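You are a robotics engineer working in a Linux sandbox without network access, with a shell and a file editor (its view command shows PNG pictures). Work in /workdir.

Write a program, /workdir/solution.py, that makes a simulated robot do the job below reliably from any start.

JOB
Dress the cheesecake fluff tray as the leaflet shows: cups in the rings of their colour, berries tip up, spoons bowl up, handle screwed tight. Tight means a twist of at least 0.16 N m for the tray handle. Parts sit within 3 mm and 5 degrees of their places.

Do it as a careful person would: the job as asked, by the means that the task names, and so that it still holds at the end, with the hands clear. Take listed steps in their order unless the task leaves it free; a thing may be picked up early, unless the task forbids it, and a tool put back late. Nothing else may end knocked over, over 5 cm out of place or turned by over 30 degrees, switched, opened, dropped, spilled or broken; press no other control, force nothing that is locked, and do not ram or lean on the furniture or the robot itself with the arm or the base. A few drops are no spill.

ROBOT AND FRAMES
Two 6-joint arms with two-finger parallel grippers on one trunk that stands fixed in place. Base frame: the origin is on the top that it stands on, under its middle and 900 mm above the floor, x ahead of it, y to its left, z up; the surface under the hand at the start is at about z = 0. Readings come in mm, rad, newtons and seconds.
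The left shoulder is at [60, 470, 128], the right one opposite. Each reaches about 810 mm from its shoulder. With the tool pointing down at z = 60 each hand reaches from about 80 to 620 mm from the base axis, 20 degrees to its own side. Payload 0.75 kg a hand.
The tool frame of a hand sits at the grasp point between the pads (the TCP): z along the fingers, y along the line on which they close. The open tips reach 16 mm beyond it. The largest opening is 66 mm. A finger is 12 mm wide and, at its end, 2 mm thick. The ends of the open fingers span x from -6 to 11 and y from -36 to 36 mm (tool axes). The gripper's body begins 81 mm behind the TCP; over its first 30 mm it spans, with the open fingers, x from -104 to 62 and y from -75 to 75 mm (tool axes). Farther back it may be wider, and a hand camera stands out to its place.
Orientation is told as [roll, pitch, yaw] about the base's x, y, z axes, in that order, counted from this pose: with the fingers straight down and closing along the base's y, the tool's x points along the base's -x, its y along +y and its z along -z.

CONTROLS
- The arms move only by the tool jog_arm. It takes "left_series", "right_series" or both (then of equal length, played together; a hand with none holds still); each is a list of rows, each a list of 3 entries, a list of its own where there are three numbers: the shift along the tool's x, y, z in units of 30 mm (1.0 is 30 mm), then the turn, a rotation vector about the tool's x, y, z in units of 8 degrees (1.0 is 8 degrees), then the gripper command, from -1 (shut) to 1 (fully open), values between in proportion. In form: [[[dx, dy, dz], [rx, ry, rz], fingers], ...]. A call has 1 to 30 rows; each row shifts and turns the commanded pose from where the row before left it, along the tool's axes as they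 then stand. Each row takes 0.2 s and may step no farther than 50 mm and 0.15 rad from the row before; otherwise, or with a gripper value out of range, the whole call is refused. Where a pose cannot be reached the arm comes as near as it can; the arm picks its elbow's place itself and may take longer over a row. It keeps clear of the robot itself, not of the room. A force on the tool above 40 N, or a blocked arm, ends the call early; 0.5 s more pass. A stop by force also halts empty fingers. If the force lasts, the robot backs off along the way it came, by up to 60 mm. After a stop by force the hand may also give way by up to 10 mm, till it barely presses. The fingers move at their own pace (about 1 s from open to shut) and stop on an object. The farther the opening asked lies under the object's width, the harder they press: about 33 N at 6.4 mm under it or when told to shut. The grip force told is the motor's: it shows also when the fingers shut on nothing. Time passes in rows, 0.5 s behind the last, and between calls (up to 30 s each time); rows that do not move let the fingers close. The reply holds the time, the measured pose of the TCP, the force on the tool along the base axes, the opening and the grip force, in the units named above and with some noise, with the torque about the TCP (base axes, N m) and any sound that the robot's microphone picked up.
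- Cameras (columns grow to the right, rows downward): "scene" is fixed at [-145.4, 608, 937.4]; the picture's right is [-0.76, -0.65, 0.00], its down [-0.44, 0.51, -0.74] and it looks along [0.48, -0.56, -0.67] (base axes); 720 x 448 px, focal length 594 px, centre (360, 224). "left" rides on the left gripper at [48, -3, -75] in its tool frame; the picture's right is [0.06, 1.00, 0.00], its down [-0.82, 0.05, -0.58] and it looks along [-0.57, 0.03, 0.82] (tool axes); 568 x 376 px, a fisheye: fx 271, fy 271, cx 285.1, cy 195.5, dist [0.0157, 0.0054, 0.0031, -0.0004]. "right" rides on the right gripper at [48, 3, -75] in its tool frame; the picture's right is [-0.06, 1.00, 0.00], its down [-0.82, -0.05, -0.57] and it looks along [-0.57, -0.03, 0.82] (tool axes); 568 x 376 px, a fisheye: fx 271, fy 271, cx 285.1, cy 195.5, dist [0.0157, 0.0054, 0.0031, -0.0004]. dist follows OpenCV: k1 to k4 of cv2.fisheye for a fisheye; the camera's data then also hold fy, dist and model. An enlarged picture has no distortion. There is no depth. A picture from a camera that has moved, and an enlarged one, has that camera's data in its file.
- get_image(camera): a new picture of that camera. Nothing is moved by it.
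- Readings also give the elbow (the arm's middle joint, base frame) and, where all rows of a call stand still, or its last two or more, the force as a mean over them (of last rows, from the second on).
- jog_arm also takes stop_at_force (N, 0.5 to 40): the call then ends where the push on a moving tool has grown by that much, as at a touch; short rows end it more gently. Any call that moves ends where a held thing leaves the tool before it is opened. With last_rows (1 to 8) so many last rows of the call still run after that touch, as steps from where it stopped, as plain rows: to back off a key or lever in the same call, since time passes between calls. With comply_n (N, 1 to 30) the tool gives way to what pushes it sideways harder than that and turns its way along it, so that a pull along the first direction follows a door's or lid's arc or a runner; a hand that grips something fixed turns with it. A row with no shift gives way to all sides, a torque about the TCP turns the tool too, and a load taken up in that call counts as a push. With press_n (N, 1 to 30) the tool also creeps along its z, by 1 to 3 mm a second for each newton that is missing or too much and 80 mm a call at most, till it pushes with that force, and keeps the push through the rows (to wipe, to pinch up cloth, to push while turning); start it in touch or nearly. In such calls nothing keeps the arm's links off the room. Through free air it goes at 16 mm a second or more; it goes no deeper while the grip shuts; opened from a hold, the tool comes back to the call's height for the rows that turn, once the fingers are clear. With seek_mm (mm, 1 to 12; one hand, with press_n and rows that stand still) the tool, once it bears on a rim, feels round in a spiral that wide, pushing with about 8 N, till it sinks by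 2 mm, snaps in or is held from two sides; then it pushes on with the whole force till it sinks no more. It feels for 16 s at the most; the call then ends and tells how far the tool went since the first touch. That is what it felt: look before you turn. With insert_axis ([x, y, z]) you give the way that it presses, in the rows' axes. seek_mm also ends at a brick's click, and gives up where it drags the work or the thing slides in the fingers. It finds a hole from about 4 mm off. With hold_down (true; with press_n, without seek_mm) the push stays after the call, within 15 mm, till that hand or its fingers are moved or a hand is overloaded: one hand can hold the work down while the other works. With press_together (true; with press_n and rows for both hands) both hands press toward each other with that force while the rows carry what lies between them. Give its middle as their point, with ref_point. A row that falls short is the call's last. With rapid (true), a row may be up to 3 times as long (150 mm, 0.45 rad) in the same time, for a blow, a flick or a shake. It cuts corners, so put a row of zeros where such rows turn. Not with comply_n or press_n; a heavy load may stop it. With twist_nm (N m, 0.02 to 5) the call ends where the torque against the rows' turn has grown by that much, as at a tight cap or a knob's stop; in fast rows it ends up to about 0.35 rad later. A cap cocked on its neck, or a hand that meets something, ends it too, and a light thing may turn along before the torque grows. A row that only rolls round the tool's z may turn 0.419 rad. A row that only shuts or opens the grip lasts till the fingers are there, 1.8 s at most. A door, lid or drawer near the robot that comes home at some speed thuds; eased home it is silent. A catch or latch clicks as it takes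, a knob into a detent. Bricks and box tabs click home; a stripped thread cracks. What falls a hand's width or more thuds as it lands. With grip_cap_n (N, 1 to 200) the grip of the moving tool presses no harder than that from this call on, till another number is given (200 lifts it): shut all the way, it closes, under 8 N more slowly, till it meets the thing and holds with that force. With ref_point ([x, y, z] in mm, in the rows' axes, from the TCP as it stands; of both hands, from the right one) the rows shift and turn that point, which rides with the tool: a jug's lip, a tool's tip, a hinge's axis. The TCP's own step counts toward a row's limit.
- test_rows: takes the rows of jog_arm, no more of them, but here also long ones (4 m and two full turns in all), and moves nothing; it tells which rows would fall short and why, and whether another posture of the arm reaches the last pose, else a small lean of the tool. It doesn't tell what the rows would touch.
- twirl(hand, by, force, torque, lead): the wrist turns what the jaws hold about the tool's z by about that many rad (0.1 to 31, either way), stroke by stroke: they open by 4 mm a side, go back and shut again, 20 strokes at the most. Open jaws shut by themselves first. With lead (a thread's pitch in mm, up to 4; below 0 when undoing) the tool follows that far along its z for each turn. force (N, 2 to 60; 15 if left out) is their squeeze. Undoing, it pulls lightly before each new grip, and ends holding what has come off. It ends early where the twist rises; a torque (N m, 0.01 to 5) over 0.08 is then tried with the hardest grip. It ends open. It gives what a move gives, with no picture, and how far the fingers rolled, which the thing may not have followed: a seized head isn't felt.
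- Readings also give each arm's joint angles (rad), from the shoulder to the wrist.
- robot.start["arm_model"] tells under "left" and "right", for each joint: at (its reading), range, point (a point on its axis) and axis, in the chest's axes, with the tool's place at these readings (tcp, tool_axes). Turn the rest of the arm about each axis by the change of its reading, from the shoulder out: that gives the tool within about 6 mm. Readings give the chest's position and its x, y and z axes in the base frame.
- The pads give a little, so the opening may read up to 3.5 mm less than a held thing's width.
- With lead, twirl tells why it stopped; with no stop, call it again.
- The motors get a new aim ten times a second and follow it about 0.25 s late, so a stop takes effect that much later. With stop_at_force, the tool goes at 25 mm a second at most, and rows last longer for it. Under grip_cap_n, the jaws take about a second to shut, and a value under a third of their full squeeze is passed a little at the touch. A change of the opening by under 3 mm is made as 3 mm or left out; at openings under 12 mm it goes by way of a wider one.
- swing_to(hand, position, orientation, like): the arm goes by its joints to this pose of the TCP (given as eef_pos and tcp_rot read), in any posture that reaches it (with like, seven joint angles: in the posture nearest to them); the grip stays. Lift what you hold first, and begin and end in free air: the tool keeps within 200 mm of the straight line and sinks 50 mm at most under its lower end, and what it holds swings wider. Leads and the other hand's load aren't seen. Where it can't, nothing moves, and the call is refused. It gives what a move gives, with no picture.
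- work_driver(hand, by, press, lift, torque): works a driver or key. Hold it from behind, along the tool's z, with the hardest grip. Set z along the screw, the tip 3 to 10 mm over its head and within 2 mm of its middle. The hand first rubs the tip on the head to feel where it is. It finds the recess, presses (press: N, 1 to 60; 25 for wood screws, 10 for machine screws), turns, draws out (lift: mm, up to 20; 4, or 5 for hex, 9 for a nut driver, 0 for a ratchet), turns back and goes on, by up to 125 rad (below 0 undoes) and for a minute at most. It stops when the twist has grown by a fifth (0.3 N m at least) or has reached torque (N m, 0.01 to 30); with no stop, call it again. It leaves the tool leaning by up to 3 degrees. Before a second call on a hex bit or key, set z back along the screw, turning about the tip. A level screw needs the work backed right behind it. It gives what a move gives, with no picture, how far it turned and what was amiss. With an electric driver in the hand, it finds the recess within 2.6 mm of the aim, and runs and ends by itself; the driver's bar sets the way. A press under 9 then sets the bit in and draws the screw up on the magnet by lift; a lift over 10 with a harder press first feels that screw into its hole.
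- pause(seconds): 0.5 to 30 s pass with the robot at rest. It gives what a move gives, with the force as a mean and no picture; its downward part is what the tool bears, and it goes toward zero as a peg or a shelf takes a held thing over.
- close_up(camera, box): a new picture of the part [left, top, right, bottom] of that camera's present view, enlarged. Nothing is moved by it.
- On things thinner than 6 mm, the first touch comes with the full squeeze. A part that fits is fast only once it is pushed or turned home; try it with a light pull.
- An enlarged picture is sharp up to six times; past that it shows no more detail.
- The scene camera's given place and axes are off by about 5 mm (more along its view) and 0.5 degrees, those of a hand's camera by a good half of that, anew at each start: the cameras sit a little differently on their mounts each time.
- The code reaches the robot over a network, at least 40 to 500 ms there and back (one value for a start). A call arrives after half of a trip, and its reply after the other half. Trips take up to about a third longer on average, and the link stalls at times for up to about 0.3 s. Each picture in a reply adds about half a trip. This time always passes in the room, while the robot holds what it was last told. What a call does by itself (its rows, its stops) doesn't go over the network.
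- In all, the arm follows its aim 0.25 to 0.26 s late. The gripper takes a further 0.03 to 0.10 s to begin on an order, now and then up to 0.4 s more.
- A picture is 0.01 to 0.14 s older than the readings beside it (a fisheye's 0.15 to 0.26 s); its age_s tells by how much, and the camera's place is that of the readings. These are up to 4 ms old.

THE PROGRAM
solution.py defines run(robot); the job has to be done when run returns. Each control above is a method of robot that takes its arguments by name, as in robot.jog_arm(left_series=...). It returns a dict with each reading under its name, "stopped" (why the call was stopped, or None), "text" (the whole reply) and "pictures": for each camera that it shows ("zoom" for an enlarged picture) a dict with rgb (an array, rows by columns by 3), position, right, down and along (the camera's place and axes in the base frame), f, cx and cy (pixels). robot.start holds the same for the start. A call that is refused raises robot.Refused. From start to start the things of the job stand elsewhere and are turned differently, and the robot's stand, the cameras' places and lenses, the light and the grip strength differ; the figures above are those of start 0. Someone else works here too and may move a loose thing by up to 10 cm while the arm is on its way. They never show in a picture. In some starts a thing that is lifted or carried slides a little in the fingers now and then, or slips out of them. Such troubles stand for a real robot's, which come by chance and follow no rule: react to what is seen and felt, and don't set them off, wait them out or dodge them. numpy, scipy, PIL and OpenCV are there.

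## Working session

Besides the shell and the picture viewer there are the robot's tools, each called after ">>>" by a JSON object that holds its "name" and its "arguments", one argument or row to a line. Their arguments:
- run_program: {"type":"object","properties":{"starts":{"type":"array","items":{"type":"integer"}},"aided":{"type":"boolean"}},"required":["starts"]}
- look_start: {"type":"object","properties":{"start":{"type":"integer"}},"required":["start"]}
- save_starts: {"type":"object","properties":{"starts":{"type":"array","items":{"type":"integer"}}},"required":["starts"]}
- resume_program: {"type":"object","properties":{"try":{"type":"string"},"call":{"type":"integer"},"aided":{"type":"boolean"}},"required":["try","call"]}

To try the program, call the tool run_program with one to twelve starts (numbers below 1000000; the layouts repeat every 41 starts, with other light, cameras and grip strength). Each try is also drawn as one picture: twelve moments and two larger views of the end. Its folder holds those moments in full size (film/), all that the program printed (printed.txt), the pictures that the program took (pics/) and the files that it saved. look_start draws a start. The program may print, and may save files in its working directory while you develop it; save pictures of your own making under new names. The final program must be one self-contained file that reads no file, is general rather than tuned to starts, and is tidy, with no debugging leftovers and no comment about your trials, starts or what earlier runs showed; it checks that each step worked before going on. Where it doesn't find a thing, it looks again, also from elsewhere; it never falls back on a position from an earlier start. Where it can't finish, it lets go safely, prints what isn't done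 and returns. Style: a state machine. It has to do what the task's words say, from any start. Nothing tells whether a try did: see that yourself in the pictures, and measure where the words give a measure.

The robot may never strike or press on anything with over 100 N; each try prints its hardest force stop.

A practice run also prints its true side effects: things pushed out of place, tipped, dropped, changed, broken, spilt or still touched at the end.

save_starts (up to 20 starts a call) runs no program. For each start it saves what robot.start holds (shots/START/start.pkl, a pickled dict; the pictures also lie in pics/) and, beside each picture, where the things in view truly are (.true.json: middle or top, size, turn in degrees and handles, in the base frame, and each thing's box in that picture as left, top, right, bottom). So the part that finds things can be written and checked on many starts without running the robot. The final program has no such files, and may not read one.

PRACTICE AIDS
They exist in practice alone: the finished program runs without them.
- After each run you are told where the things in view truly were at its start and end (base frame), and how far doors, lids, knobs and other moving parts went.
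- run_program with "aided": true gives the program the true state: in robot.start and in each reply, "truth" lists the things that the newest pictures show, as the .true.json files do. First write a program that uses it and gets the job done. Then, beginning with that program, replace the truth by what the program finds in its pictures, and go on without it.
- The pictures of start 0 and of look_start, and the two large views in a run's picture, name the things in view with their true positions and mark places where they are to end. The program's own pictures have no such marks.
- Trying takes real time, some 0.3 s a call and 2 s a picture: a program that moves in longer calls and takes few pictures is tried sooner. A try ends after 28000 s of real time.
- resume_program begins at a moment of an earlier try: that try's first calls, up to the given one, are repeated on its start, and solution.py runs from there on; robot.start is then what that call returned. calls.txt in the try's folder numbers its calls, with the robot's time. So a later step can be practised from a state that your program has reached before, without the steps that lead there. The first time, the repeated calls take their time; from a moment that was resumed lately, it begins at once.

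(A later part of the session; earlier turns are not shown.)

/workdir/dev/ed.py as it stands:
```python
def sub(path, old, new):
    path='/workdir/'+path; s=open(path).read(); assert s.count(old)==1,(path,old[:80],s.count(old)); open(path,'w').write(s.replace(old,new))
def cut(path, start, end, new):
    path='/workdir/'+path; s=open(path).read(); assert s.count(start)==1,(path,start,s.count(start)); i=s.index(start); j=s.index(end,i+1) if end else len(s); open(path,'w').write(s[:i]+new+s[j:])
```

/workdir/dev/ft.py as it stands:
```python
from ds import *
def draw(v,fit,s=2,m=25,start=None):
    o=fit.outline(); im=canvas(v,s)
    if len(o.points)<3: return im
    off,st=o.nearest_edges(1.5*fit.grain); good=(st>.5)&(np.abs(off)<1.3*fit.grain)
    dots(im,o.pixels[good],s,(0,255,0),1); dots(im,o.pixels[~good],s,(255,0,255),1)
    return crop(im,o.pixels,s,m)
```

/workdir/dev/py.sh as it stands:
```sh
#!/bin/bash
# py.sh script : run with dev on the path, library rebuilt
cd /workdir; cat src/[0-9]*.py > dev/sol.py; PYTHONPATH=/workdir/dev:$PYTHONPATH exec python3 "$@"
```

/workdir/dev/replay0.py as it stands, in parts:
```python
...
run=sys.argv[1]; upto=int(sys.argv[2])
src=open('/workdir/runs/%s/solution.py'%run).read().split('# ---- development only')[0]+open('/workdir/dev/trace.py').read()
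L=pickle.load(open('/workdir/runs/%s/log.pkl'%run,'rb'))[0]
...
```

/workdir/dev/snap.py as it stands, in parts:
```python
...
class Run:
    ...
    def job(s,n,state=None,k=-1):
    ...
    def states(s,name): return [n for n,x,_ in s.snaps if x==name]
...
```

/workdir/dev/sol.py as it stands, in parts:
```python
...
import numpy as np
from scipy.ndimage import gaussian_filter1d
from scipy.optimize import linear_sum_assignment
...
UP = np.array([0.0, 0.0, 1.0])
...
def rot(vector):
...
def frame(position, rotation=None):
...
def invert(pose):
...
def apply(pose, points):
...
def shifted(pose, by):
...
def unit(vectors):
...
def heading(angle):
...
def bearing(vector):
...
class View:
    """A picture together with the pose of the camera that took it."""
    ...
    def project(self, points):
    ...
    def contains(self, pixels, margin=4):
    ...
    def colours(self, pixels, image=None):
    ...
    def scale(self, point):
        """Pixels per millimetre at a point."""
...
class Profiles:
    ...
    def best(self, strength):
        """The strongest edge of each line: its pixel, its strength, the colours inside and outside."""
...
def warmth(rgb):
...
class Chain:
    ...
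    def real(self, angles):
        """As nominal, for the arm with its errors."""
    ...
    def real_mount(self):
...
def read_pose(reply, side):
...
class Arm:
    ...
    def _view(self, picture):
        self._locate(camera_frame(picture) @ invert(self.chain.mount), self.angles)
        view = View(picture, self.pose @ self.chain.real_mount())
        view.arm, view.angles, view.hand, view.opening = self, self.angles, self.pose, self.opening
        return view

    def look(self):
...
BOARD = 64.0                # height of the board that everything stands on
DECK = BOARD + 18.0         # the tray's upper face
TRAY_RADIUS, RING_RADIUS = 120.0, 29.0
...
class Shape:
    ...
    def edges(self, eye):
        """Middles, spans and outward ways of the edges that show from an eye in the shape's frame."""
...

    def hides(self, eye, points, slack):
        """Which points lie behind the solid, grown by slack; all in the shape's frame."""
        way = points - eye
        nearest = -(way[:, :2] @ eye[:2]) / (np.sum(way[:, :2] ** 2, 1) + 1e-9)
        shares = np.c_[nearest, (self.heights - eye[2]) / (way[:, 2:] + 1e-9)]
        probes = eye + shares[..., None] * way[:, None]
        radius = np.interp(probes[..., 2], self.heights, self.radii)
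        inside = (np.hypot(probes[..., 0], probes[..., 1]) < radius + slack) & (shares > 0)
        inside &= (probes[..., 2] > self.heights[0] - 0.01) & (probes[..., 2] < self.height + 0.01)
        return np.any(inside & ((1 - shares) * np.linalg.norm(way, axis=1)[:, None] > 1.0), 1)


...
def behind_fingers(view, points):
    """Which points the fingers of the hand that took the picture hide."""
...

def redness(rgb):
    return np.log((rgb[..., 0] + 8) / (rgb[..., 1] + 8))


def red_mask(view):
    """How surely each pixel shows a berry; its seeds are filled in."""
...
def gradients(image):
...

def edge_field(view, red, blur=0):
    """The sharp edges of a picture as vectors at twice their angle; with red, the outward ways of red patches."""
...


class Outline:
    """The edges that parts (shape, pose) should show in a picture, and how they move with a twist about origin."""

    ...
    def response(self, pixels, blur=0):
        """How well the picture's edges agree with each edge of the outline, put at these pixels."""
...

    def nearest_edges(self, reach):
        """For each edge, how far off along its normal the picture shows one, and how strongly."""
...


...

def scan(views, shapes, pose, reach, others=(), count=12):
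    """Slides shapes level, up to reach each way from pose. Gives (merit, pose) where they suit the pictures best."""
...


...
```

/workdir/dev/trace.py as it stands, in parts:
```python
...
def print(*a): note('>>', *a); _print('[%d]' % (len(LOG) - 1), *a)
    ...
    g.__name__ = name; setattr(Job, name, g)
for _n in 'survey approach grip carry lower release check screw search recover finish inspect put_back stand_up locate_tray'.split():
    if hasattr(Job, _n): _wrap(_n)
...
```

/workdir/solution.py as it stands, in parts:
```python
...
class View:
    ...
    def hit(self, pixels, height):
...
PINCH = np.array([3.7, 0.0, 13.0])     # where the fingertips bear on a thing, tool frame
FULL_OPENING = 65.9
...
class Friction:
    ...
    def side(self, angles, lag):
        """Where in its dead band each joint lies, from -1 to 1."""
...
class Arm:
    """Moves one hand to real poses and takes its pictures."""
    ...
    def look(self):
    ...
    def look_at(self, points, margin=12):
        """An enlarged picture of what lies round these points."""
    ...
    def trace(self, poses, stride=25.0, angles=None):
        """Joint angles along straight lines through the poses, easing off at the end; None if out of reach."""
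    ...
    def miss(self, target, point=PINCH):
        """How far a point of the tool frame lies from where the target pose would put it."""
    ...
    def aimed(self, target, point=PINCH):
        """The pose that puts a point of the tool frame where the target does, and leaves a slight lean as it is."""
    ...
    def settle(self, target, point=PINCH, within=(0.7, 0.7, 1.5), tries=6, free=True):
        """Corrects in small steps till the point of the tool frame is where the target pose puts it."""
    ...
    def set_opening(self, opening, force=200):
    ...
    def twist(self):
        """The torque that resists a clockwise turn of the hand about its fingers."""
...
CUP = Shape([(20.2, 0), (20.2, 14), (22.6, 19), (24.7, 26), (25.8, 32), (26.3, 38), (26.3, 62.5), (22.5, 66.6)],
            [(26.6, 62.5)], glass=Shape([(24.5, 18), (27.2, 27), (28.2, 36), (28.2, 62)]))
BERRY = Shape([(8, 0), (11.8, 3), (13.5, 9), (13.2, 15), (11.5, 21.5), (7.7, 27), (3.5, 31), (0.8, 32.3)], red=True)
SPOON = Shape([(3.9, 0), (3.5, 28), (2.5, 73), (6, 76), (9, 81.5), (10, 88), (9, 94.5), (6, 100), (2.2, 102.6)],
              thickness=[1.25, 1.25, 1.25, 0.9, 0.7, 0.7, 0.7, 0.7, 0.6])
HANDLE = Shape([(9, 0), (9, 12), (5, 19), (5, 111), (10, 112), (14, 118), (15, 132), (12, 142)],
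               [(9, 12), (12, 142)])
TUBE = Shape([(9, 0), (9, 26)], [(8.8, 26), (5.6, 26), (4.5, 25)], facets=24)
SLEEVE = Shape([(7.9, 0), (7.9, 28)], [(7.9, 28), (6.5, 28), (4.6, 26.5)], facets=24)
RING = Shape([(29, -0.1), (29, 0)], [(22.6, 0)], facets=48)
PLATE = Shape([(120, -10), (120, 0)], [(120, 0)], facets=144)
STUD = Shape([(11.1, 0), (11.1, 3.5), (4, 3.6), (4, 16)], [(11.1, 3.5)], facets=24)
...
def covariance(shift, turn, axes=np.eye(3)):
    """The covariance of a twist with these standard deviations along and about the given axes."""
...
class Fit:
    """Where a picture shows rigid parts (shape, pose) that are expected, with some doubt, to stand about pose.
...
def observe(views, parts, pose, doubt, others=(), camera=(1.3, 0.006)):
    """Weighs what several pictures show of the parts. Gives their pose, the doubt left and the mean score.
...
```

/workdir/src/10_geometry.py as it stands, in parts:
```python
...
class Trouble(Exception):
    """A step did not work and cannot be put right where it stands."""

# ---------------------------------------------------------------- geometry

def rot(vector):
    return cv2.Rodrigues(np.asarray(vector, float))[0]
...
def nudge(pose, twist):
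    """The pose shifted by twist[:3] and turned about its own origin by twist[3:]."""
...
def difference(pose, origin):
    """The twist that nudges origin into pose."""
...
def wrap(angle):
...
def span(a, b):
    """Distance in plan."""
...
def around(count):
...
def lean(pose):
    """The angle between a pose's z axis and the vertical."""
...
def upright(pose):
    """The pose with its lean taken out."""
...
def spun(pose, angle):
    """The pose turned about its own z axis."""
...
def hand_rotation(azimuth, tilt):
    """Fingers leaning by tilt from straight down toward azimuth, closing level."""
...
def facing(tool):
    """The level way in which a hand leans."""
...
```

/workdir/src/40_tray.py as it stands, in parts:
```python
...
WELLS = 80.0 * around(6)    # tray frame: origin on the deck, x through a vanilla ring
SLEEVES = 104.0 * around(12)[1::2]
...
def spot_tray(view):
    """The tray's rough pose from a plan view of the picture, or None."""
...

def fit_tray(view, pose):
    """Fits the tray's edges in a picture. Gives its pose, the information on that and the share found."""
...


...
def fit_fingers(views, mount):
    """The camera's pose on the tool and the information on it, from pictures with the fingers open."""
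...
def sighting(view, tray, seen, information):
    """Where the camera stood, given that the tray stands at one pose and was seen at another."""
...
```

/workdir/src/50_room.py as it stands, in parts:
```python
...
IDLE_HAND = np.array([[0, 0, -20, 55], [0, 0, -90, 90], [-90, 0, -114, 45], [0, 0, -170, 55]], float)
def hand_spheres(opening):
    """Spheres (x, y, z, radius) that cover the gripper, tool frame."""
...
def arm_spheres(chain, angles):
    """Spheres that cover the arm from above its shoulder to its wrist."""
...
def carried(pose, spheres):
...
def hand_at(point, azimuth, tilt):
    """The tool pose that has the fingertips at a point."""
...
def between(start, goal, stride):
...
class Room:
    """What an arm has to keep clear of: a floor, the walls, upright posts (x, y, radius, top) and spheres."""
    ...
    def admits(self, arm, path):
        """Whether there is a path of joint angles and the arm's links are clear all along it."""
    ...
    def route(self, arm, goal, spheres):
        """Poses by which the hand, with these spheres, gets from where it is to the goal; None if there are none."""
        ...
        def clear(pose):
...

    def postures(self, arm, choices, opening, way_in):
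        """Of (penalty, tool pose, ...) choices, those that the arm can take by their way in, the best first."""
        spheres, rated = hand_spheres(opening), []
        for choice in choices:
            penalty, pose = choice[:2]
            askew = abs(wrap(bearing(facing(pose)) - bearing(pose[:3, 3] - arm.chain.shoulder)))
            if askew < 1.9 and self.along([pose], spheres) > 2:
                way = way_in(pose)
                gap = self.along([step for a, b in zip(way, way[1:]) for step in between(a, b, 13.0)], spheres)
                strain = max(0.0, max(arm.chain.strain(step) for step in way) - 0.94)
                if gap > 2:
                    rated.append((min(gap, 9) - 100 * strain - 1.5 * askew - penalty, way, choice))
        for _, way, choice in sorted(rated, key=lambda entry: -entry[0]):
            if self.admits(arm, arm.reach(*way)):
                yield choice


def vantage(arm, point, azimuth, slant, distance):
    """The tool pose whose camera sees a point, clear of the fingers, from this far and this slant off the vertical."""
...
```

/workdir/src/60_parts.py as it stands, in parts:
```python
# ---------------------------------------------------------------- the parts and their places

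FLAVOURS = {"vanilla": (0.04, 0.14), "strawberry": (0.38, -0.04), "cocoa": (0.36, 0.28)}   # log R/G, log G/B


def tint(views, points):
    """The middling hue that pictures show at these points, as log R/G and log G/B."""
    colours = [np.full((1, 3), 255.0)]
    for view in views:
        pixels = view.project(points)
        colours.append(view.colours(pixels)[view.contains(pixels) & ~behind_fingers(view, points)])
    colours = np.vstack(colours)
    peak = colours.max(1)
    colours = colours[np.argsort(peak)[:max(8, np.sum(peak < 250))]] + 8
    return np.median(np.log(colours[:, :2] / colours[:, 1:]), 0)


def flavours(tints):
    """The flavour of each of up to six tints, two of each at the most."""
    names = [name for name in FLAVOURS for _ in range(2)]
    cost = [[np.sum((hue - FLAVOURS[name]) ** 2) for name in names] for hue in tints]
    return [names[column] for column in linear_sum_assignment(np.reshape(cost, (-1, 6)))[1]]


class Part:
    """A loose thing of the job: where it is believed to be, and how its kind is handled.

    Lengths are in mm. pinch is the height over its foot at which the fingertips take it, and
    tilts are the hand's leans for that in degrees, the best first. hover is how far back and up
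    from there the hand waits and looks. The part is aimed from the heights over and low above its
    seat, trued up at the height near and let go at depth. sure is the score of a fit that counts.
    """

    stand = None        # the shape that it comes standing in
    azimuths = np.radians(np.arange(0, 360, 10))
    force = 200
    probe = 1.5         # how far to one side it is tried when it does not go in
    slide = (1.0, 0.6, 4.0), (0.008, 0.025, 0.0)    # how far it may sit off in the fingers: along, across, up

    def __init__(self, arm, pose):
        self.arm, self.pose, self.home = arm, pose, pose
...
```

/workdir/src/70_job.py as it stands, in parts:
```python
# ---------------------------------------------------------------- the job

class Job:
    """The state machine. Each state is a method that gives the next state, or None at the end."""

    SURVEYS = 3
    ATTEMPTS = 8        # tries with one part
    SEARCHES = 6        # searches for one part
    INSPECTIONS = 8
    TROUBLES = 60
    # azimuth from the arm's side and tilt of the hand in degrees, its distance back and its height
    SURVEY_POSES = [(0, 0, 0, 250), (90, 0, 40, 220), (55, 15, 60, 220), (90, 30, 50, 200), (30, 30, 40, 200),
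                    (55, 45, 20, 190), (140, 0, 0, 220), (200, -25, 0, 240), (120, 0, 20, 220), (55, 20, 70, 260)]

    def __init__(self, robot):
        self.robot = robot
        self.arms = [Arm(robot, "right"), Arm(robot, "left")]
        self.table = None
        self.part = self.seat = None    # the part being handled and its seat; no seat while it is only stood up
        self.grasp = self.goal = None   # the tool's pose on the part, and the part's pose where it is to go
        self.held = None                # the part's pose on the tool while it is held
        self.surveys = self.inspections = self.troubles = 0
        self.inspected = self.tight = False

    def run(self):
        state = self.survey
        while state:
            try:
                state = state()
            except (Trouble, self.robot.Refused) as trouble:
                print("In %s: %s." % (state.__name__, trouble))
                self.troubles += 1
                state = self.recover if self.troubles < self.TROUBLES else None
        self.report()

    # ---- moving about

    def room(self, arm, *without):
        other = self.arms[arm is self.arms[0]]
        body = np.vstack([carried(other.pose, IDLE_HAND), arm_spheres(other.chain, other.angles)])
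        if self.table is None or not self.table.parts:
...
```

View /tmp/v.png

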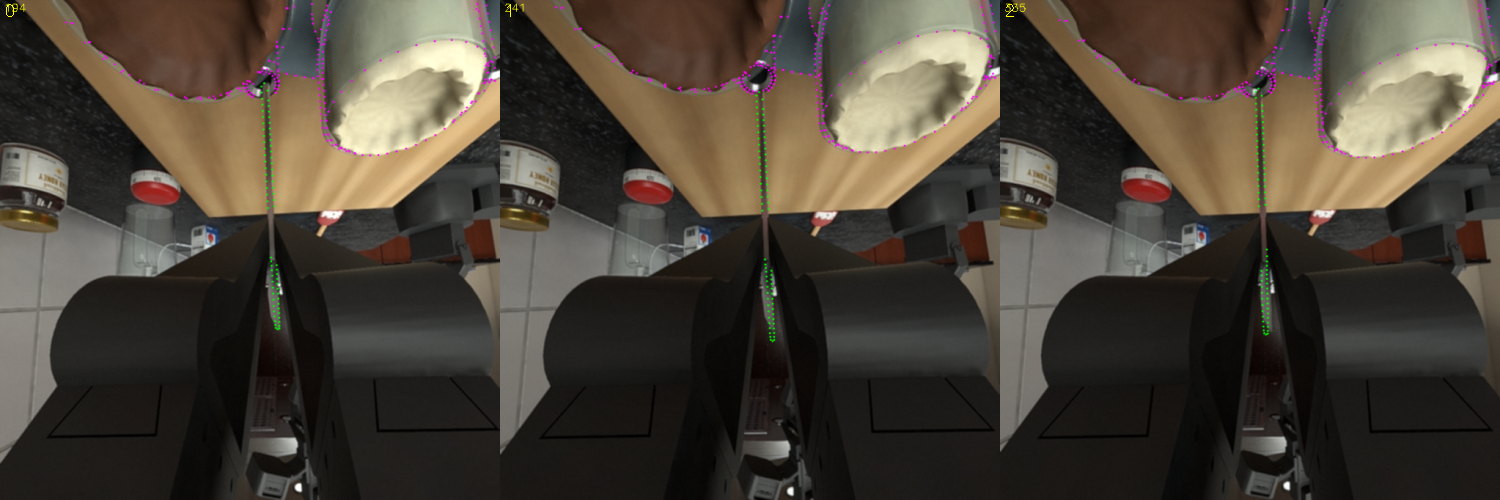

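```bash
cd /workdir && cat > /tmp/a.py <<'E'
from snap import *
for name in('022_start1','022_start3','022_start4'):
    r=Run(name); n0=r.states('screw')[0]; out=[]; shut=False
    for n in range(n0,len(r.log)):
        e=r.log[n]
        if e['name']!='jog_arm' or 'right_series' not in e['args']: continue
        R=e['reply']; z=read_pose(R,'right')[:3,2]; tw=-np.array(R['right_wrist_torque'])@z
        if 'grip_cap_n' in e['args']:
            shut=e['args']['right_series'][0][2]<0
            if shut: out.append('| w%.1f z%.0f'%(R['right_width'],R['right_eef_pos'][2]))
        elif shut: out.append('%d'%round(tw*100))
    print(name,' '.join(out))
E
bash dev/py.sh /tmp/a.py; tail -3 runs/022_start1/printed.txt | cut -c1-300
```

```text
022_start1 | w28.6 z225 5 | w28.6 z227 3 | w28.6 z226 2 | w28.9 z226 3 | w28.9 z224 2 | w28.9 z225 4 | w28.9 z225 4 | w28.9 z224 4 | w28.9 z227 1 | w28.9 z226 4 | w29.2 z225 4 | w28.6 z227 29
022_start3 | w28.5 z229 3 | w28.7 z230 0 | w29.0 z230 1 | w29.1 z231 1 | w28.8 z229 0 | w29.1 z232 3 | w29.1 z230 8 | w29.1 z231 1 | w29.1 z229 4 | w29.1 z233 13 | w29.3 z230 6 | w28.4 z228 23 40
022_start4 | w29.1 z225 2 | w29.1 z227 2 | w29.0 z225 -1 | w29.1 z226 0 | w29.1 z226 4 | w29.1 z227 3 | w29.1 z225 1 | w29.1 z226 2 | w29.1 z226 7 | w29.1 z225 10 | w29.1 z227 7 | w28.7 z226 20 21 25 33
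[615] The spoon does not sit right: 1.2 mm and 0.5 degrees off.
[690] Not done: spoon, spoon, spoon.
[690] wall 1429 cpu 107 {'start': (1, 0), 'jog_arm': (548, 1154), 'get_image': (48, 56), 'close_up': (94, 106)}
```

```bash
cd /workdir && cp -r src src_022 && PYTHONPATH=dev python3 - <<'E'
from ed import *
# ---- arm
sub('src/30_arm.py','''        view = View(picture, self.pose @ self.chain.real_mount())
        view.arm, view.angles, view.hand, view.opening = self, self.angles, self.pose, self.opening
        return view
''','''        view = View(picture, None)
        view.angles, view.opening = self.angles, self.opening
        return self.posed(view)

    def posed(self, view):
        """A view of this arm's with the poses of its hand and camera as the arm's model now has them."""
        view.hand = self.chain.real(view.angles)[0]
        view.pose = view.hand @ self.chain.real_mount()
        return view
''')
# ---- shapes
cut('src/45_shapes.py','def edge_field(view, red, blur=0):','class Outline:','''def line_field(rgb):
    """The sharp edges of a picture as vectors at twice their angle."""
    mix = np.float32([[0.33, 1.5, 0], [0.34, -1.5, 1.5], [0.33, 0, -1.5]])
    gx, gy = gradients(cv2.GaussianBlur(np.log(rgb + 20) @ mix, (0, 0), 0.9))
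    power = np.sum(gx ** 2 + gy ** 2, -1)
    around_it = cv2.GaussianBlur(power, (0, 0), 2.5) + 4 * np.percentile(power, 35) + 1e-6
    way = unit(np.stack([np.sum(gx ** 2 - gy ** 2, -1), np.sum(2 * gx * gy, -1)], -1))
    return way * np.clip(power / around_it - 0.7, 0, 1.5)[..., None]


def edge_field(view, red, blur=0):
    """A picture's line field, or with red the outward ways of its red patches."""
    if (red, blur) not in view.fields:
        if blur:
            field = cv2.GaussianBlur(edge_field(view, red), (0, 0), blur) * np.hypot(1, blur)
        elif red:
            field = -4 * np.stack(gradients(cv2.GaussianBlur(red_mask(view), (0, 0), 1.0)), -1)
        else:
            field = line_field(view.rgb)
        view.fields[red, blur] = field.astype(np.float32)
    return view.fields[red, blur]


''')
cut('src/45_shapes.py','def scan(views, shapes',None,'''def likeliest(views, shape, poses, others, slack):
    """Of these poses of a shape, each good to slack mm, the one that the pictures bear out best."""
    def merit(pose):
        borne_out, shown = 0.0, 0.3
        for view in views:
            outline = Outline(view, [(shape, pose)], pose[:3, 3], others)
            if outline.shown > 0.2:
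                borne_out += outline.shown * outline.merit(outline.pixels[None], slack)[0]
                shown += outline.shown
        return borne_out / shown

    return max(poses, key=merit)


''')
sub('src/45_shapes.py','''    def nearest_edges(self, reach):''','''    def merit(self, pixels, slack):
        """The mean response of the outline put at these pixels, each good to slack mm."""
        blur = max(1, round(self.view.scale(self.points.mean(0)) * slack))
        return np.clip(self.response(pixels, blur), -0.5, 1.0) @ self.lengths / self.lengths.sum()

    def nearest_edges(self, reach):''')
sub('src/45_shapes.py','''    def hides(self, eye, points, slack):''','''    def corners(self, pose):
        return apply(pose, np.vstack([part.mesh.reshape(-1, 3) for part in (self, self.glass) if part]))

    def resting(self, rotation, point):
        """The pose at which the shape, turned like this, has its middle over a point and touches down at its height."""
        pose = frame(point - rotation[:, 2] * self.height / 2, rotation)
        return shifted(pose, UP * (point[2] - self.corners(pose)[:, 2].min()))

    def hides(self, eye, points, slack):''')
sub('src/45_shapes.py','''def redness(rgb):''','''def in_sight(view, points):
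    """The pixels of the points, and which of them the picture shows past the fingers."""
    pixels = view.project(points)
    return pixels, view.contains(pixels) & ~behind_fingers(view, points.reshape(-1, 3)).reshape(pixels.shape[:-1])


def redness(rgb):''')
open('/workdir/src/47_scan.py','w').write('''# ---------------------------------------------------------------- looking for things

def lattice(centre, reach, step, heights):
    """Points up to reach (in x, in y) from a centre, indexed by x, y and height."""
    xs, ys = (centre[axis] + np.arange(-far, far, step) for axis, far in enumerate(np.broadcast_to(reach, 2)))
    return np.stack(np.meshgrid(xs, ys, heights, indexing="ij"), -1)


def peaks(merit, width, count):
    """The indices of the highest summits of an array."""
    summits = np.argwhere((merit == maximum_filter(merit, width)) & (merit > 0))
    return sorted(map(tuple, summits), key=lambda index: -merit[index])[:count]


def on_side(azimuth, angle=np.pi / 2):
    """The rotation that tips a standing thing toward an azimuth."""
    return rot(UP * azimuth) @ rot([0.0, angle, 0.0])


def scan_standing(views, shapes, pose, reach, others, count=12):
    """Slides shapes level, up to reach each way from pose. Gives the poses at which they suit the pictures best."""
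    step, tile = 2.5, 12
    cells = lattice([0, 0], reach, step, [0.0])[:, :, 0]
    merit = np.zeros(cells.shape[:2])
    for i, j in product(*(range(0, size, tile) for size in merit.shape)):
        block = np.s_[i:i + tile, j:j + tile]
        middle = cells[block].mean((0, 1))
        place, shown = shifted(pose, middle), 0.3
        for view in views:
            if not view.contains(view.project(apply(place, UP * shapes[0].height / 2)), -15):
                continue
            outline = Outline(view, [(shape, place) for shape in shapes], place[:3, 3], others)
            if outline.shown > 0.25:
                moved = outline.pixels + np.einsum("nkj,abj->abnk", outline.motion[..., :3], cells[block] - middle)
                merit[block] += outline.shown * outline.merit(moved, step / 2.5)
                shown += outline.shown
        merit[block] /= shown
    return [shifted(pose, cells[index]) for index in peaks(merit, 7, count)]


def scan_lying(views, shape, centre, reach, count=6):
    """The poses at which a shape that lies at the height of centre suits plan views of the pictures best."""
    step, azimuths = 1.25, np.radians(np.arange(0, 360, 5))
    height = apply(shape.resting(on_side(0.0), centre), UP * shape.height / 2)[2]
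    cells = lattice(centre, reach + shape.height / 2, step, [height])[:, :, 0]
    field, seen = 0.0, 0.5
    for view in views:
        pixels, shown = in_sight(view, cells)
        shown = cv2.erode(shown.astype(np.uint8), np.ones((5, 5)))[..., None]
        field, seen = field + line_field(view.colours(pixels)) * shown, seen + shown
    field = cv2.GaussianBlur((field / seen).astype(np.float32), (0, 0), 1.0)
    half, merits = int(shape.height / step), []
    for azimuth in azimuths:
        pose = frame(-heading(azimuth) * shape.height / 2, on_side(azimuth))
        eye = apply(invert(pose), 2000 * UP)
        points, spans, _ = shape.edges(eye)
        shown = shape.flat | ~shape.hides(eye, points, -0.6)
        points, (x, y, _) = apply(pose, points[shown]), pose[:3, :3] @ spans[shown].T
        lengths, kernel = np.hypot(x, y) + 1e-9, np.zeros((2 * half + 1, 2 * half + 1, 2), np.float32)
        np.add.at(kernel, tuple(np.rint(points[:, :2] / step).astype(int).T + half),
                  np.c_[x ** 2 - y ** 2, -2 * x * y] / (lengths * lengths.sum())[:, None])
        merits.append(sum(cv2.filter2D(field[..., k], -1, kernel[..., k], borderType=cv2.BORDER_CONSTANT)
                          for k in range(2)))
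    return [shape.resting(on_side(azimuths[k]), np.r_[cells[i, j, :2], centre[2]])
            for k, i, j in peaks(np.array(merits), (9, 13, 13), count)]


def scan_red(views, centre, reach, known, count=5):
    """Points at any height that the pictures agree lie in the thick of a berry other than the known ones."""
    radius = 12.0
    cells = lattice(centre, reach, 4.0, np.arange(radius, DECK + 95, 4.0))
    merit, seen = 0.0, 1.0
    for view in views:
        red, covered = (red_mask(view) > 0.5).astype(np.uint8), np.zeros(view.rgb.shape[:2], np.uint8)
        for point in known:
            cv2.circle(covered, np.rint(view.project(point)).astype(int).tolist(), int(15 * view.scale(point)), 1, -1)
        pixels, shown = in_sight(view, cells)
        shown &= view.colours(pixels, covered) == 0
        depth = view.colours(pixels, cv2.distanceTransform(red * (1 - covered), cv2.DIST_L2, 3))
        depth = depth * np.linalg.norm(cells - view.eye, axis=-1) / view.focal
        merit, seen = merit + shown * np.sqrt(np.clip(1 - np.abs(depth / radius - 1), 0, 1)), seen + shown
    merit = merit / seen
    return [cells[index] for index in peaks(merit, 7, count) if merit[index] > 0.2]


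def find_board(views, tray):
    """The pose of the board's middle and its half sizes, from plan views of its wood."""
    cells, votes = lattice(tray[:3, 3], (300, 520), 5.0, [BOARD])[:, :, 0], 0
    for view in views:
        pixels, shown = in_sight(view, cells)
        rgb = view.colours(pixels)
        wood = (rgb.mean(-1) > 60) & (warmth(rgb) > np.where(rgb[..., 0] > 245, 0.12, 0.28))
        votes = votes + np.where(wood, 1, -1) * (shown & (np.linalg.norm(cells - view.eye, axis=-1) < 480))
    off_tray = np.linalg.norm((cells - tray[:3, 3])[..., :2], axis=-1)
    wood = ((votes > 0) | (off_tray < TRAY_RADIUS)).astype(np.uint8)
    for operation, size in ((cv2.MORPH_CLOSE, 5), (cv2.MORPH_OPEN, 11)):
        wood = cv2.morphologyEx(wood, operation, np.ones((size, size)))
    labels = cv2.connectedComponents(wood)[1]
    middle, size, angle = cv2.minAreaRect(cells[labels == labels.flat[off_tray.argmin()]][:, :2].astype(np.float32))
    return frame([*middle, BOARD], rot(UP * np.radians(angle))), np.array(size) / 2


''')
sub('src/10_geometry.py','from scipy.ndimage import gaussian_filter1d','from scipy.ndimage import gaussian_filter1d, maximum_filter')
E
cat > /tmp/a.py <<'E'
from snap import *
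import sol
for name in('022_start1','022_start3','022_start4'):
    r=Run(name); n=r.states('approach')[0]; job=r.job(n,'approach',0); T=job.table
    ns=[k for k in range(n) if 'view' in r.log[k] and r.log[k]['name']=='get_image'][1:]
    views=[]
    for k in ns:
        v=r.view(k); arm=job.arms[v.side=='left']; views.append(arm.posed(v))
    t=time.time(); b,h=find_board(views,T.tray)
    S=[a.chain.shoulder for a in job.arms]; turn=np.pi/2-bearing(S[1]-S[0]); mv=frame([60,0,0],rot(UP*turn))@frame(-np.mean(S,0)*[1,1,0])
    print(name,'%.1fs'%(time.time()-t),'turn %.1f'%np.degrees(turn),'dist',np.linalg.norm(S[1]-S[0]),(mv@T.tray)[:3,3],apply(mv@b,[[*(h*s),0] for s in([1,1],[1,-1],[-1,-1],[-1,1])])[:,:2].round().tolist())
r=Run('022_start4'); job=r.job(442,'search'); views=[r.view(k) for k in(444,446,448)]
print([ (v.eye,v.focal) for v in views])
t=time.time(); known=[p.middle for p in job.table.parts if p.name=='berry' and p is not job.part]
print(scan_red(views,job.part.middle,150,known),time.time()-t,job.part.middle)
E
bash dev/py.sh /tmp/a.py
```

```text
022_start1 0.4s turn 1.6 dist 945.0394326470117 [323.4  -9.1  82. ] [[175.0, 379.0], [485.0, 381.0], [490.0, -399.0], [180.0, -401.0]]
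022_start3 0.4s turn -0.8 dist 935.8204407541266 [322.9  -8.7  82. ] [[490.0, 382.0], [490.0, -399.0], [178.0, -399.0], [177.0, 382.0]]
022_start4 0.4s turn -4.0 dist 938.9137305646371 [330.7 -11.   82. ] [[497.0, 379.0], [495.0, -402.0], [184.0, -401.0], [186.0, 379.0]]
[(array([162.3, -78.7, 355.8]), 511.7), (array([ 253.8, -114.4,  355.2]), 482.7), (array([ 180.9, -167.1,  354.5]), 537.2)]
[array([232.2, -43.4, 148. ]), array([236.2, -39.4, 128. ]), array([212.2,  32.6, 140. ]), array([312.2, -83.4, 132. ]), array([324.2, -75.4, 112. ])] 0.4761958122253418 [230.2 -41.4 172.1]
```

```bash
cd /workdir && PYTHONPATH=dev python3 - <<'E'
from ed import *
cut('src/50_room.py','''    def postures(self, arm, choices''','''def vantage(''','''    def postures(self, arm, choices, opening, way_in):
        """Of (penalty, tool pose, ...) choices, those that the arm can take by their way in, the best first."""
        spheres, rated = hand_spheres(opening), []
        for choice in choices:
            penalty, pose = choice[:2]
            askew = abs(wrap(bearing(facing(pose)) - bearing(pose[:3, 3] - arm.chain.shoulder)))
            if askew < 1.9 and arm.chain.strain(pose) < 0.99 and self.along([pose], spheres) > 2:
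                way = way_in(pose)
                gap = self.along([step for a, b in zip(way, way[1:]) for step in between(a, b, 13.0)], spheres)
                strain = max(0.0, max(arm.chain.strain(step) for step in way) - 0.94)
                if gap > 2:
                    rated.append((min(gap, 9) - 100 * strain - 1.5 * askew - penalty, way, choice))
        for _, way, choice in sorted(rated, key=lambda entry: -entry[0]):
            if self.admits(arm, arm.reach(*way)):
                yield choice


''')
open('/workdir/src/60_parts.py','w').write('''# ---------------------------------------------------------------- the parts and their places

FLAVOURS = {"vanilla": (0.04, 0.14), "strawberry": (0.38, -0.04), "cocoa": (0.36, 0.28)}   # log R/G, log G/B
FLUFF = np.vstack([radius * around(16) for radius in (8, 14, 20)]) + UP * 62               # points of a cup's top


def tint(views, points):
    """The middling hue that pictures show at these points, as log R/G and log G/B."""
    colours = [np.full((1, 3), 255.0)]
    for view in views:
        pixels, shown = in_sight(view, points)
        colours.append(view.colours(pixels)[shown])
    colours = np.vstack(colours)
    peak = colours.max(1)
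    colours = colours[np.argsort(peak)[:max(8, np.sum(peak < 250))]] + 8
    return np.median(np.log(colours[:, :2] / colours[:, 1:]), 0)


def flavours(tints):
    """The flavour of each of up to six tints, two of each at the most."""
    names = [name for name in FLAVOURS for _ in range(2)]
    cost = [[np.sum((hue - FLAVOURS[name]) ** 2) for name in names] for hue in tints]
    return [names[column] for column in linear_sum_assignment(np.reshape(cost, (-1, 6)))[1]]


class Part:
    """A loose thing of the job: where it is believed to be, and how its kind is handled.

    Lengths are in mm. pinch is the height over its foot at which the fingertips take it, waist
    the same when it has fallen over, and tilts are the hand's leans in degrees, the best first.
    hover is how far back and up from there the hand waits and looks. The part is aimed from the
    heights over and low above its seat, trued up at the height near and let go at depth. sure is
    the score of a fit that counts.
    """

    stand = None        # the shape that it comes standing in
    stands_alone = True
    azimuths = np.radians(np.arange(0, 360, 10))
    skews = (0, 180)    # the hand's azimuths from the axis of a fallen one, in degrees
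    force = 200
    probe = 1.5         # how far to one side it is tried when it does not go in
    slide = (1.0, 0.6, 4.0), (0.008, 0.025, 0.0)    # how far it may sit off in the fingers: along, across, up

    def __init__(self, arm, pose):
        self.arm, self.pose = arm, pose
        self.flavour = self.seat = None
        self.lost, self.searches, self.attempts = False, 0, 0

    @property
    def middle(self):
        return apply(self.pose, UP * self.shape.height / 2)

    @property
    def tipped(self):
        return lean(self.pose) > np.radians(25)

    def spheres(self):
        """Spheres that cover the part and what it may slide by, in its own frame."""
        levels = zip(self.shape.radii[::2], self.shape.heights[::2])
        return np.array([[*(radius * spoke + height * UP), 2.0] for radius, height in [(8, -3), *levels]
                         for spoke in around(4 if radius < 8 else 10)])

    def grasps(self):
        """(penalty, tool pose) for the ways in which the hand can take the part."""
        if not self.tipped:
            return [(2.0 * rank, self.pose @ hand_at(UP * self.pinch, azimuth, np.radians(tilt)))
                    for rank, tilt in enumerate(self.tilts) for azimuth in self.azimuths]
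        waist, axis = apply(self.pose, UP * self.waist), bearing(self.pose[:3, 2])
        return [(0.03 * abs(tilt) + 0.8 * rise + 5 * abs(np.sin(skew)),
                 hand_at(waist + UP * rise, axis + skew, np.radians(tilt)))
                for skew in np.radians(self.skews) for rise in (0, 3, 6)
                for tilt in (-42, -36, -28, -14, 0, 14, 28, 40, 48, 54, 60)]

    def way_in(self, tool):
        """The poses by which the open hand comes down to a pose round the part."""
        back, up = (0, 55) if self.tipped else self.hover
        return [shifted(tool, UP * up - back * facing(tool)), shifted(tool, UP * 0.7 * up), tool]

    def rests(self, place):
        """The poses in which the part may come to rest in its seat."""
        return [place]


class Cup(Part):
    name, count, shape, sure = "cup", 6, CUP, 0.43
    pinch, waist, tilts = 47.0, 42.0, (33, 38, 28, 43)
    opening, release, widths = FULL_OPENING, FULL_OPENING, (50, 60)
    hover, lift, over, low, near, depth = (20, 53), 20, 42, 14, 3.5, -1.5
    tolerance = 2.8


class Spoon(Part):
    name, count, shape, sure = "spoon", 6, SPOON, 0.36
    pinch, waist, tilts = 63.0, 63.0, (48, 53, 43, 57)
    opening, release, widths = 30.0, 30.0, (0.3, 9)
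    hover, lift, over, low, near, depth = (35, 20), 42, 46, 33, 5.0, -3.0
    stand, stands_alone, azimuths, probe, tolerance = TUBE, False, np.radians([90, 270]), 2.0, 2.8
    slide = (0.5, 0.6, 4.0), (0.008, 0.008, 0.0)

    def rests(self, place):
        pivot = upright(place) @ frame(UP * 13)
        return [pivot @ frame([0, 0, 0], rot(np.radians([along, across, 0]))) @ frame(-UP * 13)
                for along in (-2.3, 0, 2.3) for across in range(-8, 9, 2)]


class Berry(Part):
    name, count, shape, sure = "berry", 6, BERRY, 0.5
    pinch, waist, tilts = 14.0, 13.0, (38, 44, 32, 50)
    opening, release, widths = 42.0, 37.0, (20, 35)
    hover, lift, over, low, near, depth = (4, 48), 20, 26, 10, 3.0, 0.0
    skews, force, probe, tolerance = range(0, 360, 20), 6.3, 0.0, 1.9
    slide = (0.5, 0.6, 4.0), (0.005, 0.005, 0.0)


class Handle(Part):
    name, count, shape, sure = "handle", 1, HANDLE, 0.45
    pinch, waist, tilts = 124.0, 98.0, (26, 30, 22, 34)
    opening, release, widths = 44.0, 42.0, (7, 33)
    hover, lift, over, low, near, depth = (15, 50), 30, 24, 13, 3.0, -1.0
    stands_alone, tolerance = False, 4.0
    slide = (1.0, 0.6, 4.0), (0.008, 0.012, 0.0)


class Seat:
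    """A place on the tray for one part, as the point where its foot goes in the tray's frame."""

    def __init__(self, kind, place, flavour=None, rests_on=None):
        self.kind, self.place, self.flavour, self.rests_on = kind, place, flavour, rests_on
        self.part, self.done = None, False
        self.blocked = 0            # how often the part would not go in
        self.bias = np.zeros(3)     # how far to aim off, going by how its part came to rest before
        self.offset = None          # how far off its part stands, if a slight shift will put that right

    def __str__(self):
        return " ".join(filter(None, [self.flavour, self.kind.name]))

    def take(self, part):
        self.part, part.seat = part, self

    def vacate(self):
        self.part.seat = None
        self.part, self.done, self.offset = None, False, None


def posts(shape, pose):
    """Upright posts (x, y, radius, top) that hold a shape: one while it stands, a row of them while it lies."""
    points = shape.corners(pose)
    pieces = 1 + int(shape.height * np.sin(lean(pose)) / max(12, shape.radius))
    found = []
    for piece in np.array_split(points[np.argsort(points @ pose[:3, 2])], pieces):
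        centre = (piece.min(0) + piece.max(0))[:2] / 2
        found.append([*centre, np.linalg.norm(piece[:, :2] - centre, axis=1).max(), piece[:, 2].max()])
    return found


class Table:
    """What is known of the board, the tray, its seats, the parts and the stands they came in."""

    DISH = 60.5         # height of the hollow in the fluff over a cup's foot
    WELL = 9.0          # depth of a ring's well
    THREAD = 9.0        # height over the deck at which the handle rests before it is screwed down
    BOSS = 3.0          # and after
    LEAN = 0.04         # a spoon stands firmest with an edge against its sleeve

    def __init__(self, tray, views):
        self.tray, self.parts, self.stands = tray, [], []
        self.board, self.board_size = find_board(views, tray)
        rings = flavours([tint(views, apply(tray, well + 26 * around(24))) for well in WELLS])
        cups = [Seat(Cup, well - UP * self.WELL, flavour) for well, flavour in zip(WELLS, rings)]
        self.seats = (cups + [Seat(Spoon, sleeve + UP * 0.5) for sleeve in SLEEVES]
                      + [Seat(Berry, cup.place + UP * self.DISH, rests_on=cup) for cup in cups]
                      + [Seat(Handle, UP * self.THREAD)])

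    def spot(self, seat):
        return apply(self.tray, seat.place)

    def on_tray(self, point):
        return span(point, self.tray[:3, 3]) < TRAY_RADIUS

    def on_board(self, point, margin):
        return np.all(np.abs(apply(invert(self.board), point)[..., :2]) < self.board_size - margin, -1)

    def seated(self, part, seat):
        """The pose that a part should have in a seat; a spoon's blade lies along the line of the vanilla rings."""
        pose = upright(frame(self.spot(seat), part.pose[:3, :3]))
        if not part.shape.flat:
            return pose
        line = unit(self.tray[:3, :3] @ next(ring.place for ring in self.seats if ring.flavour == "vanilla") * [1, 1, 0])
        pose = spun(pose, wrap(2 * (bearing(line) - bearing(pose[:3, 1]))) / 2)
        return nudge(pose, np.r_[0, 0, 0, self.LEAN * np.cross(UP, line)])

    def move_tray(self, tray):
        for part in self.parts:
            if part.seat:
                part.pose = tray @ invert(self.tray) @ part.pose
        self.tray = tray

    def fittings(self):
        """The tray's own shapes."""
        return ([(PLATE, self.tray), (STUD, self.tray)] + [(RING, self.tray @ frame(well)) for well in WELLS]
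                + [(SLEEVE, self.tray @ frame(sleeve)) for sleeve in SLEEVES])

    def things(self, *without):
        """The shapes of the stands and the parts, but for these."""
        return self.stands + [(part.shape, part.pose) for part in self.parts if part not in without and not part.lost]

    def solids(self, *without):
        return self.fittings() + self.things(*without)

    def posts(self, *without):
        return np.vstack([posts(*solid) for solid in self.solids(*without)])

    def sight_tray(self, view, spot, *without, held=(), cups=True):
        """How the tray lies round a spot as one picture shows it: the move from where it is believed, or None."""
        filled = [seat.part for seat in self.seats[:6] if cups and seat.done and seat.part not in without]
        near, far = [], self.things(*without, *filled) + list(held)
        for shape, pose in self.fittings() + [(CUP, cup.pose) for cup in filled]:
            (near if shape is PLATE or span(pose[:3, 3], spot) < 115 else far).append((shape, pose))
        for spread in (2.0, 7.0):
            fit = Fit(view, near, frame(spot), covariance([spread, spread, 1.5], 0.0025 * spread), far)
            if fit.score > 0.38:
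                return fit.pose @ frame(-spot)
        return None

    def is_free(self, pose, shape):
        """Whether a shape at this pose is clear of all that is known."""
        own, others = np.array(posts(shape, pose)), self.posts()
        others = others[others[:, 3] > shape.corners(pose)[:, 2].min() + 2]
        return np.all(cdist(own[:, :2], others[:, :2]) > 0.8 * (own[:, 2:3] + others[:, 2]))

    def is_open(self, seat, part):
        """Whether a seat waits for this part, with nothing else lying in it."""
        strays = [other for other in self.parts if other is not part and not (other.seat or other.lost)]
        return (not seat.done and seat.kind is type(part) and seat.flavour == part.flavour
                and (seat.part is part or not (seat.part or part.seat))
                and (seat.rests_on is None or seat.rests_on.done)
                and all(span(other.middle, self.spot(seat)) > part.shape.radius + 8 for other in strays))

    def free_places(self, part, shoulder):
        """A few places on the board with room round them, handy to a shoulder."""
        places = apply(self.board, lattice([0, 0], self.board_size, 25.0, [0.0]).reshape(-1, 3))
        others = self.posts(part)
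        room = (cdist(places[:, :2], others[:, :2]) - others[:, 2]).min(1)
        rating = np.minimum(room, 75) - 0.2 * np.abs(np.linalg.norm((places - shoulder)[:, :2], axis=1) - 350)
        usable = self.on_board(places, 65) & (room > part.shape.height / 2 + 20)
        return places[usable][np.argsort(-rating[usable])][:9:3]

    def rate(self, kind, views, poses, tipped=False, stand=False):
        """(score, pose) for those of these rough poses that suit the pictures and are free, the best first."""
        shapes, others, found = [kind.shape] + [kind.stand] * stand, self.solids(), []
        doubt = covariance(2.5, 0.12) if tipped else covariance([3, 3, 0.5], [0.005, 0.005, 0.25 * kind.shape.flat])
        for pose in poses:
            if tipped or self.is_free(pose, kind.shape):
                middle = frame(apply(pose, UP * kind.shape.height / 2 * tipped))
                seen, _, score = observe(views, [(shape, pose) for shape in shapes], middle, doubt, others)
                pose = seen @ invert(middle) @ pose
                found.append((score, pose if tipped else upright(pose)))
        best = []
        for score, pose in sorted(found, key=lambda entry: -entry[0]):
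            if all(span(pose[:3, 3], other[:3, 3]) > 1.7 * kind.shape.radius for _, other in best):
                best.append((score, pose))
        return best

    def find_standing(self, kind, views, centre, reach):
        """(score, pose) of what the pictures show of this kind standing at the height of centre, the best first."""
        shapes, poses = [kind.shape] + [kind.stand] * (kind.stand is not None), []
        for yaw in np.radians([0, 60, 120] if kind.shape.flat else [0]):
            poses += scan_standing(views, shapes, spun(frame(centre), yaw), reach, self.solids())
        poses = [pose for pose in poses if self.on_board(pose[:3, 3], 16)]
        if kind is Cup:
            poses = [pose for pose in poses
                     if cdist([tint(views, apply(pose, FLUFF))], list(FLAVOURS.values())).min() < 0.3]
        return self.rate(kind, views, poses, stand=kind.stand is not None)

    def find_anywhere(self, kind, views, centre, reach):
        """(score, pose) of what the pictures show of this kind round a centre, standing or not, the best first."""
        if kind is Berry:
            known = [part.middle for part in self.parts if isinstance(part, Berry) and not part.lost]
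            poses = [self.turn_berry(views, point) for point in scan_red(views, centre, reach, known)]
            return self.rate(kind, views, poses, tipped=True)
        found, lying = [], []
        for level in (BOARD, DECK, DECK + CUP.height - self.WELL):
            if level == BOARD or span(centre, self.tray[:3, 3]) < reach + TRAY_RADIUS:
                point = np.r_[centre[:2], level]
                lying += [pose for pose in scan_lying(views, kind.shape, point, reach)
                          if self.on_tray(apply(pose, UP * kind.shape.height / 2)) == (level > BOARD)]
                if level == BOARD or kind is Cup and level == DECK:
                    found += self.find_standing(kind, views, point, reach)
        lying = [pose for pose in lying if self.on_board(apply(pose, UP * kind.shape.height / 2), 0)]
        return sorted(found + self.rate(kind, views, lying, tipped=True), key=lambda entry: -entry[0])

    def turn_berry(self, views, point):
        """The pose of the berry whose thickest part is at a point."""
        turns = [on_side(azimuth, angle) for angle in np.radians(np.arange(0, 180, 21))
                 for azimuth in np.linspace(0, 2 * np.pi, 1 + int(16 * np.sin(angle)), endpoint=False)]
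        poses = [frame(point - 13.0 * turn[:, 2], turn) for turn in turns]
        return likeliest(views, BERRY, poses, self.solids(), 1.5)


''')
open('/workdir/src/70_job.py','w').write('''# ---------------------------------------------------------------- the job

class Job:
    """The state machine. Each state is a method that gives the next state, or None at the end."""

    SURVEYS = 3
    ATTEMPTS = 10       # tries with one part
    SEARCHES = 5        # searches in a row for one part
    INSPECTIONS = 12
    TROUBLES = 60
    # azimuth from the arm's side and tilt of the hand in degrees, its distance back and its height
    SURVEY_POSES = [(0, 0, 0, 250), (90, 0, 40, 220), (55, 15, 60, 220), (90, 30, 50, 200), (30, 30, 40, 200),
                    (55, 45, 20, 190), (140, 0, 0, 220), (200, -25, 0, 240), (120, 0, 20, 220), (55, 20, 70, 260)]

    def __init__(self, robot):
        self.robot = robot
        self.arms = [Arm(robot, "right"), Arm(robot, "left")]
        self.table = None
        self.part = self.seat = None    # the part being handled and its seat; no seat while it is set aside
        self.grasp = self.goal = None   # the tool's pose on the part, and the part's pose where it is to go
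        self.held = None                # the part's pose on the tool while it is held
        self.barred = set()             # (seat, part) for which there is no way as things stand
        self.unseen = set()             # the kinds of part that were handled since the last inspection
        self.surveys = self.inspections = self.troubles = 0
        self.tight = False

    def run(self):
        state = self.survey
        while state:
            try:
                state = state()
            except (Trouble, self.robot.Refused, np.linalg.LinAlgError) as trouble:
                print("In %s: %s." % (state.__name__, trouble))
                self.troubles += 1
                if self.troubles < self.TROUBLES:
                    state = self.recover
                else:
                    state = self.let_go if self.troubles == self.TROUBLES and self.held is not None else None
        self.report()

    # ---- moving about

    def other(self, arm):
        return self.arms[arm is self.arms[0]]

    def by_distance(self, point):
        return sorted(self.arms, key=lambda arm: span(arm.chain.shoulder, point))

    def try_go(self, arm, goal):
        """Moves the hand, with what it holds, clear of everything to a pose. Tells whether there was a way."""
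        spheres, load, other = hand_spheres(arm.opening), [], self.other(arm)
        if self.held is not None:
            load = [self.part]
            if arm is self.part.arm:
                spheres = np.vstack([spheres, carried(self.held, self.part.spheres())])
        body = np.vstack([carried(other.pose, IDLE_HAND), arm_spheres(other.chain, other.angles)])
        if self.table and self.table.parts:
            room = Room(BOARD, self.table.posts(*load), body)
        else:
            room = Room(BOARD + 95, spheres=body)
        poses = room.route(arm, goal, spheres)
        if poses:
            arm.move(*poses)
        return bool(poses)

    def go(self, arm, goal):
        if not self.try_go(arm, goal):
            raise Trouble("no clear way for the %s hand" % arm.side)

    def park(self, arm):
        pose = hand_at(np.array([300.0, arm.sign * 370.0, 300.0]), -0.4 * arm.sign, 0.0)
        if span(arm.pose[:3, 3], pose[:3, 3]) > 20 or arm.pose[2, 3] < 280:
            self.go(arm, pose)

    def call_in(self, arm):
        """Sends the other arm out of this one's way."""
        self.park(self.other(arm))

    def face(self, arm, point, turn, slant, distance):
        """Turns a hand's camera on a point, at this slant or as near to it as the arm reaches. Tells if it could.

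        turn is the azimuth from the line between the shoulder and the point; angles are in degrees.
        """
        self.call_in(arm)
        azimuth = bearing(point - arm.chain.shoulder) + arm.sign * np.radians(turn)
        return any(self.try_go(arm, vantage(arm, point, azimuth, np.radians(slant + more), distance + farther))
                   for more in (0, 7, 14, 22, 30) for farther in (0, 45))

    def watch(self, arm, point, stations):
        """Pictures of a point from those stations (turn, slant, distance) that can be reached."""
        return [arm.look() for station in stations if self.face(arm, point, *station)]

    # ---- getting to know the place

    def survey(self):
        """Finds the tray, calibrates each arm on it and takes stock of the parts on that arm's side."""
        self.table, self.surveys = None, self.surveys + 1
        tray, sightings, views = self.find_tray(self.arms), {}, {}
        for arm in self.arms:
            sightings[arm], views[arm] = self.sight_from_all_round(arm, tray)
            tray = self.calibrate(sightings, views, tray)
        overviews = {arm: self.overview(arm, tray, [(-30, 240), (70, 320), (-30, 330)]) for arm in self.arms[::-1]}
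        self.table = Table(tray, [arm.posed(view) for arm in self.arms for view in views[arm] + overviews[arm]])
        for kind in (Cup, Berry, Handle, Spoon):
            self.take_stock(kind, overviews)
        if len(self.table.parts) < len(self.table.seats) and self.surveys < self.SURVEYS:
            return self.survey
        return self.choose

    def find_tray(self, arms):
        """The tray's pose, up to a sixth of a turn."""
        for (x, y), arm in product([(320, 0), (320, 130), (320, -130), (400, 0), (320, 260), (320, -260)], arms):
            if self.face(arm, np.array([x, y, DECK]), 20, 15, 280):
                view = arm.look()
                pose = spot_tray(view)
                if pose is not None:
                    pose, _, share = fit_tray(view, pose)
                    if share > 0.3:
                        return frame(view.hit(view.project(pose[:3, 3]), DECK), upright(pose)[:3, :3])
        raise Trouble("the tray is not to be seen")

    def sight_from_all_round(self, arm, tray):
        """Sightings of the tray from many postures of an arm, and the pictures taken for them."""
        self.call_in(arm)
        sightings, views = [], []
        for azimuth, tilt, back, height in self.SURVEY_POSES:
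            azimuth = -arm.sign * np.radians(azimuth)
            place = np.array([tray[0, 3] - 20, tray[1, 3] + arm.sign * 50, height]) - heading(azimuth) * back
            inward = unit((arm.chain.shoulder - place) * [1, 1, 0])
            if not any(self.try_go(arm, frame(place + more * inward, hand_rotation(azimuth, np.radians(tilt))))
                       for more in (0, 35, 70)):
                continue
            views.append(arm.look())
            seen = spot_tray(views[-1])
            if seen is not None:
                seen, information, share = fit_tray(views[-1], turned_like(seen, tray))
                if share > 0.4:
                    sightings.append(sighting(views[-1], tray, seen, information))
                    arm.chain.calibrate(sightings, None)
        if len(sightings) < 5:
            raise Trouble("the %s camera saw too little of the tray" % arm.side)
        return sightings, views

    def calibrate(self, sightings, views, tray):
        """Fits the arms' errors to their sightings. Gives the tray's pose when the shoulders are where they belong."""
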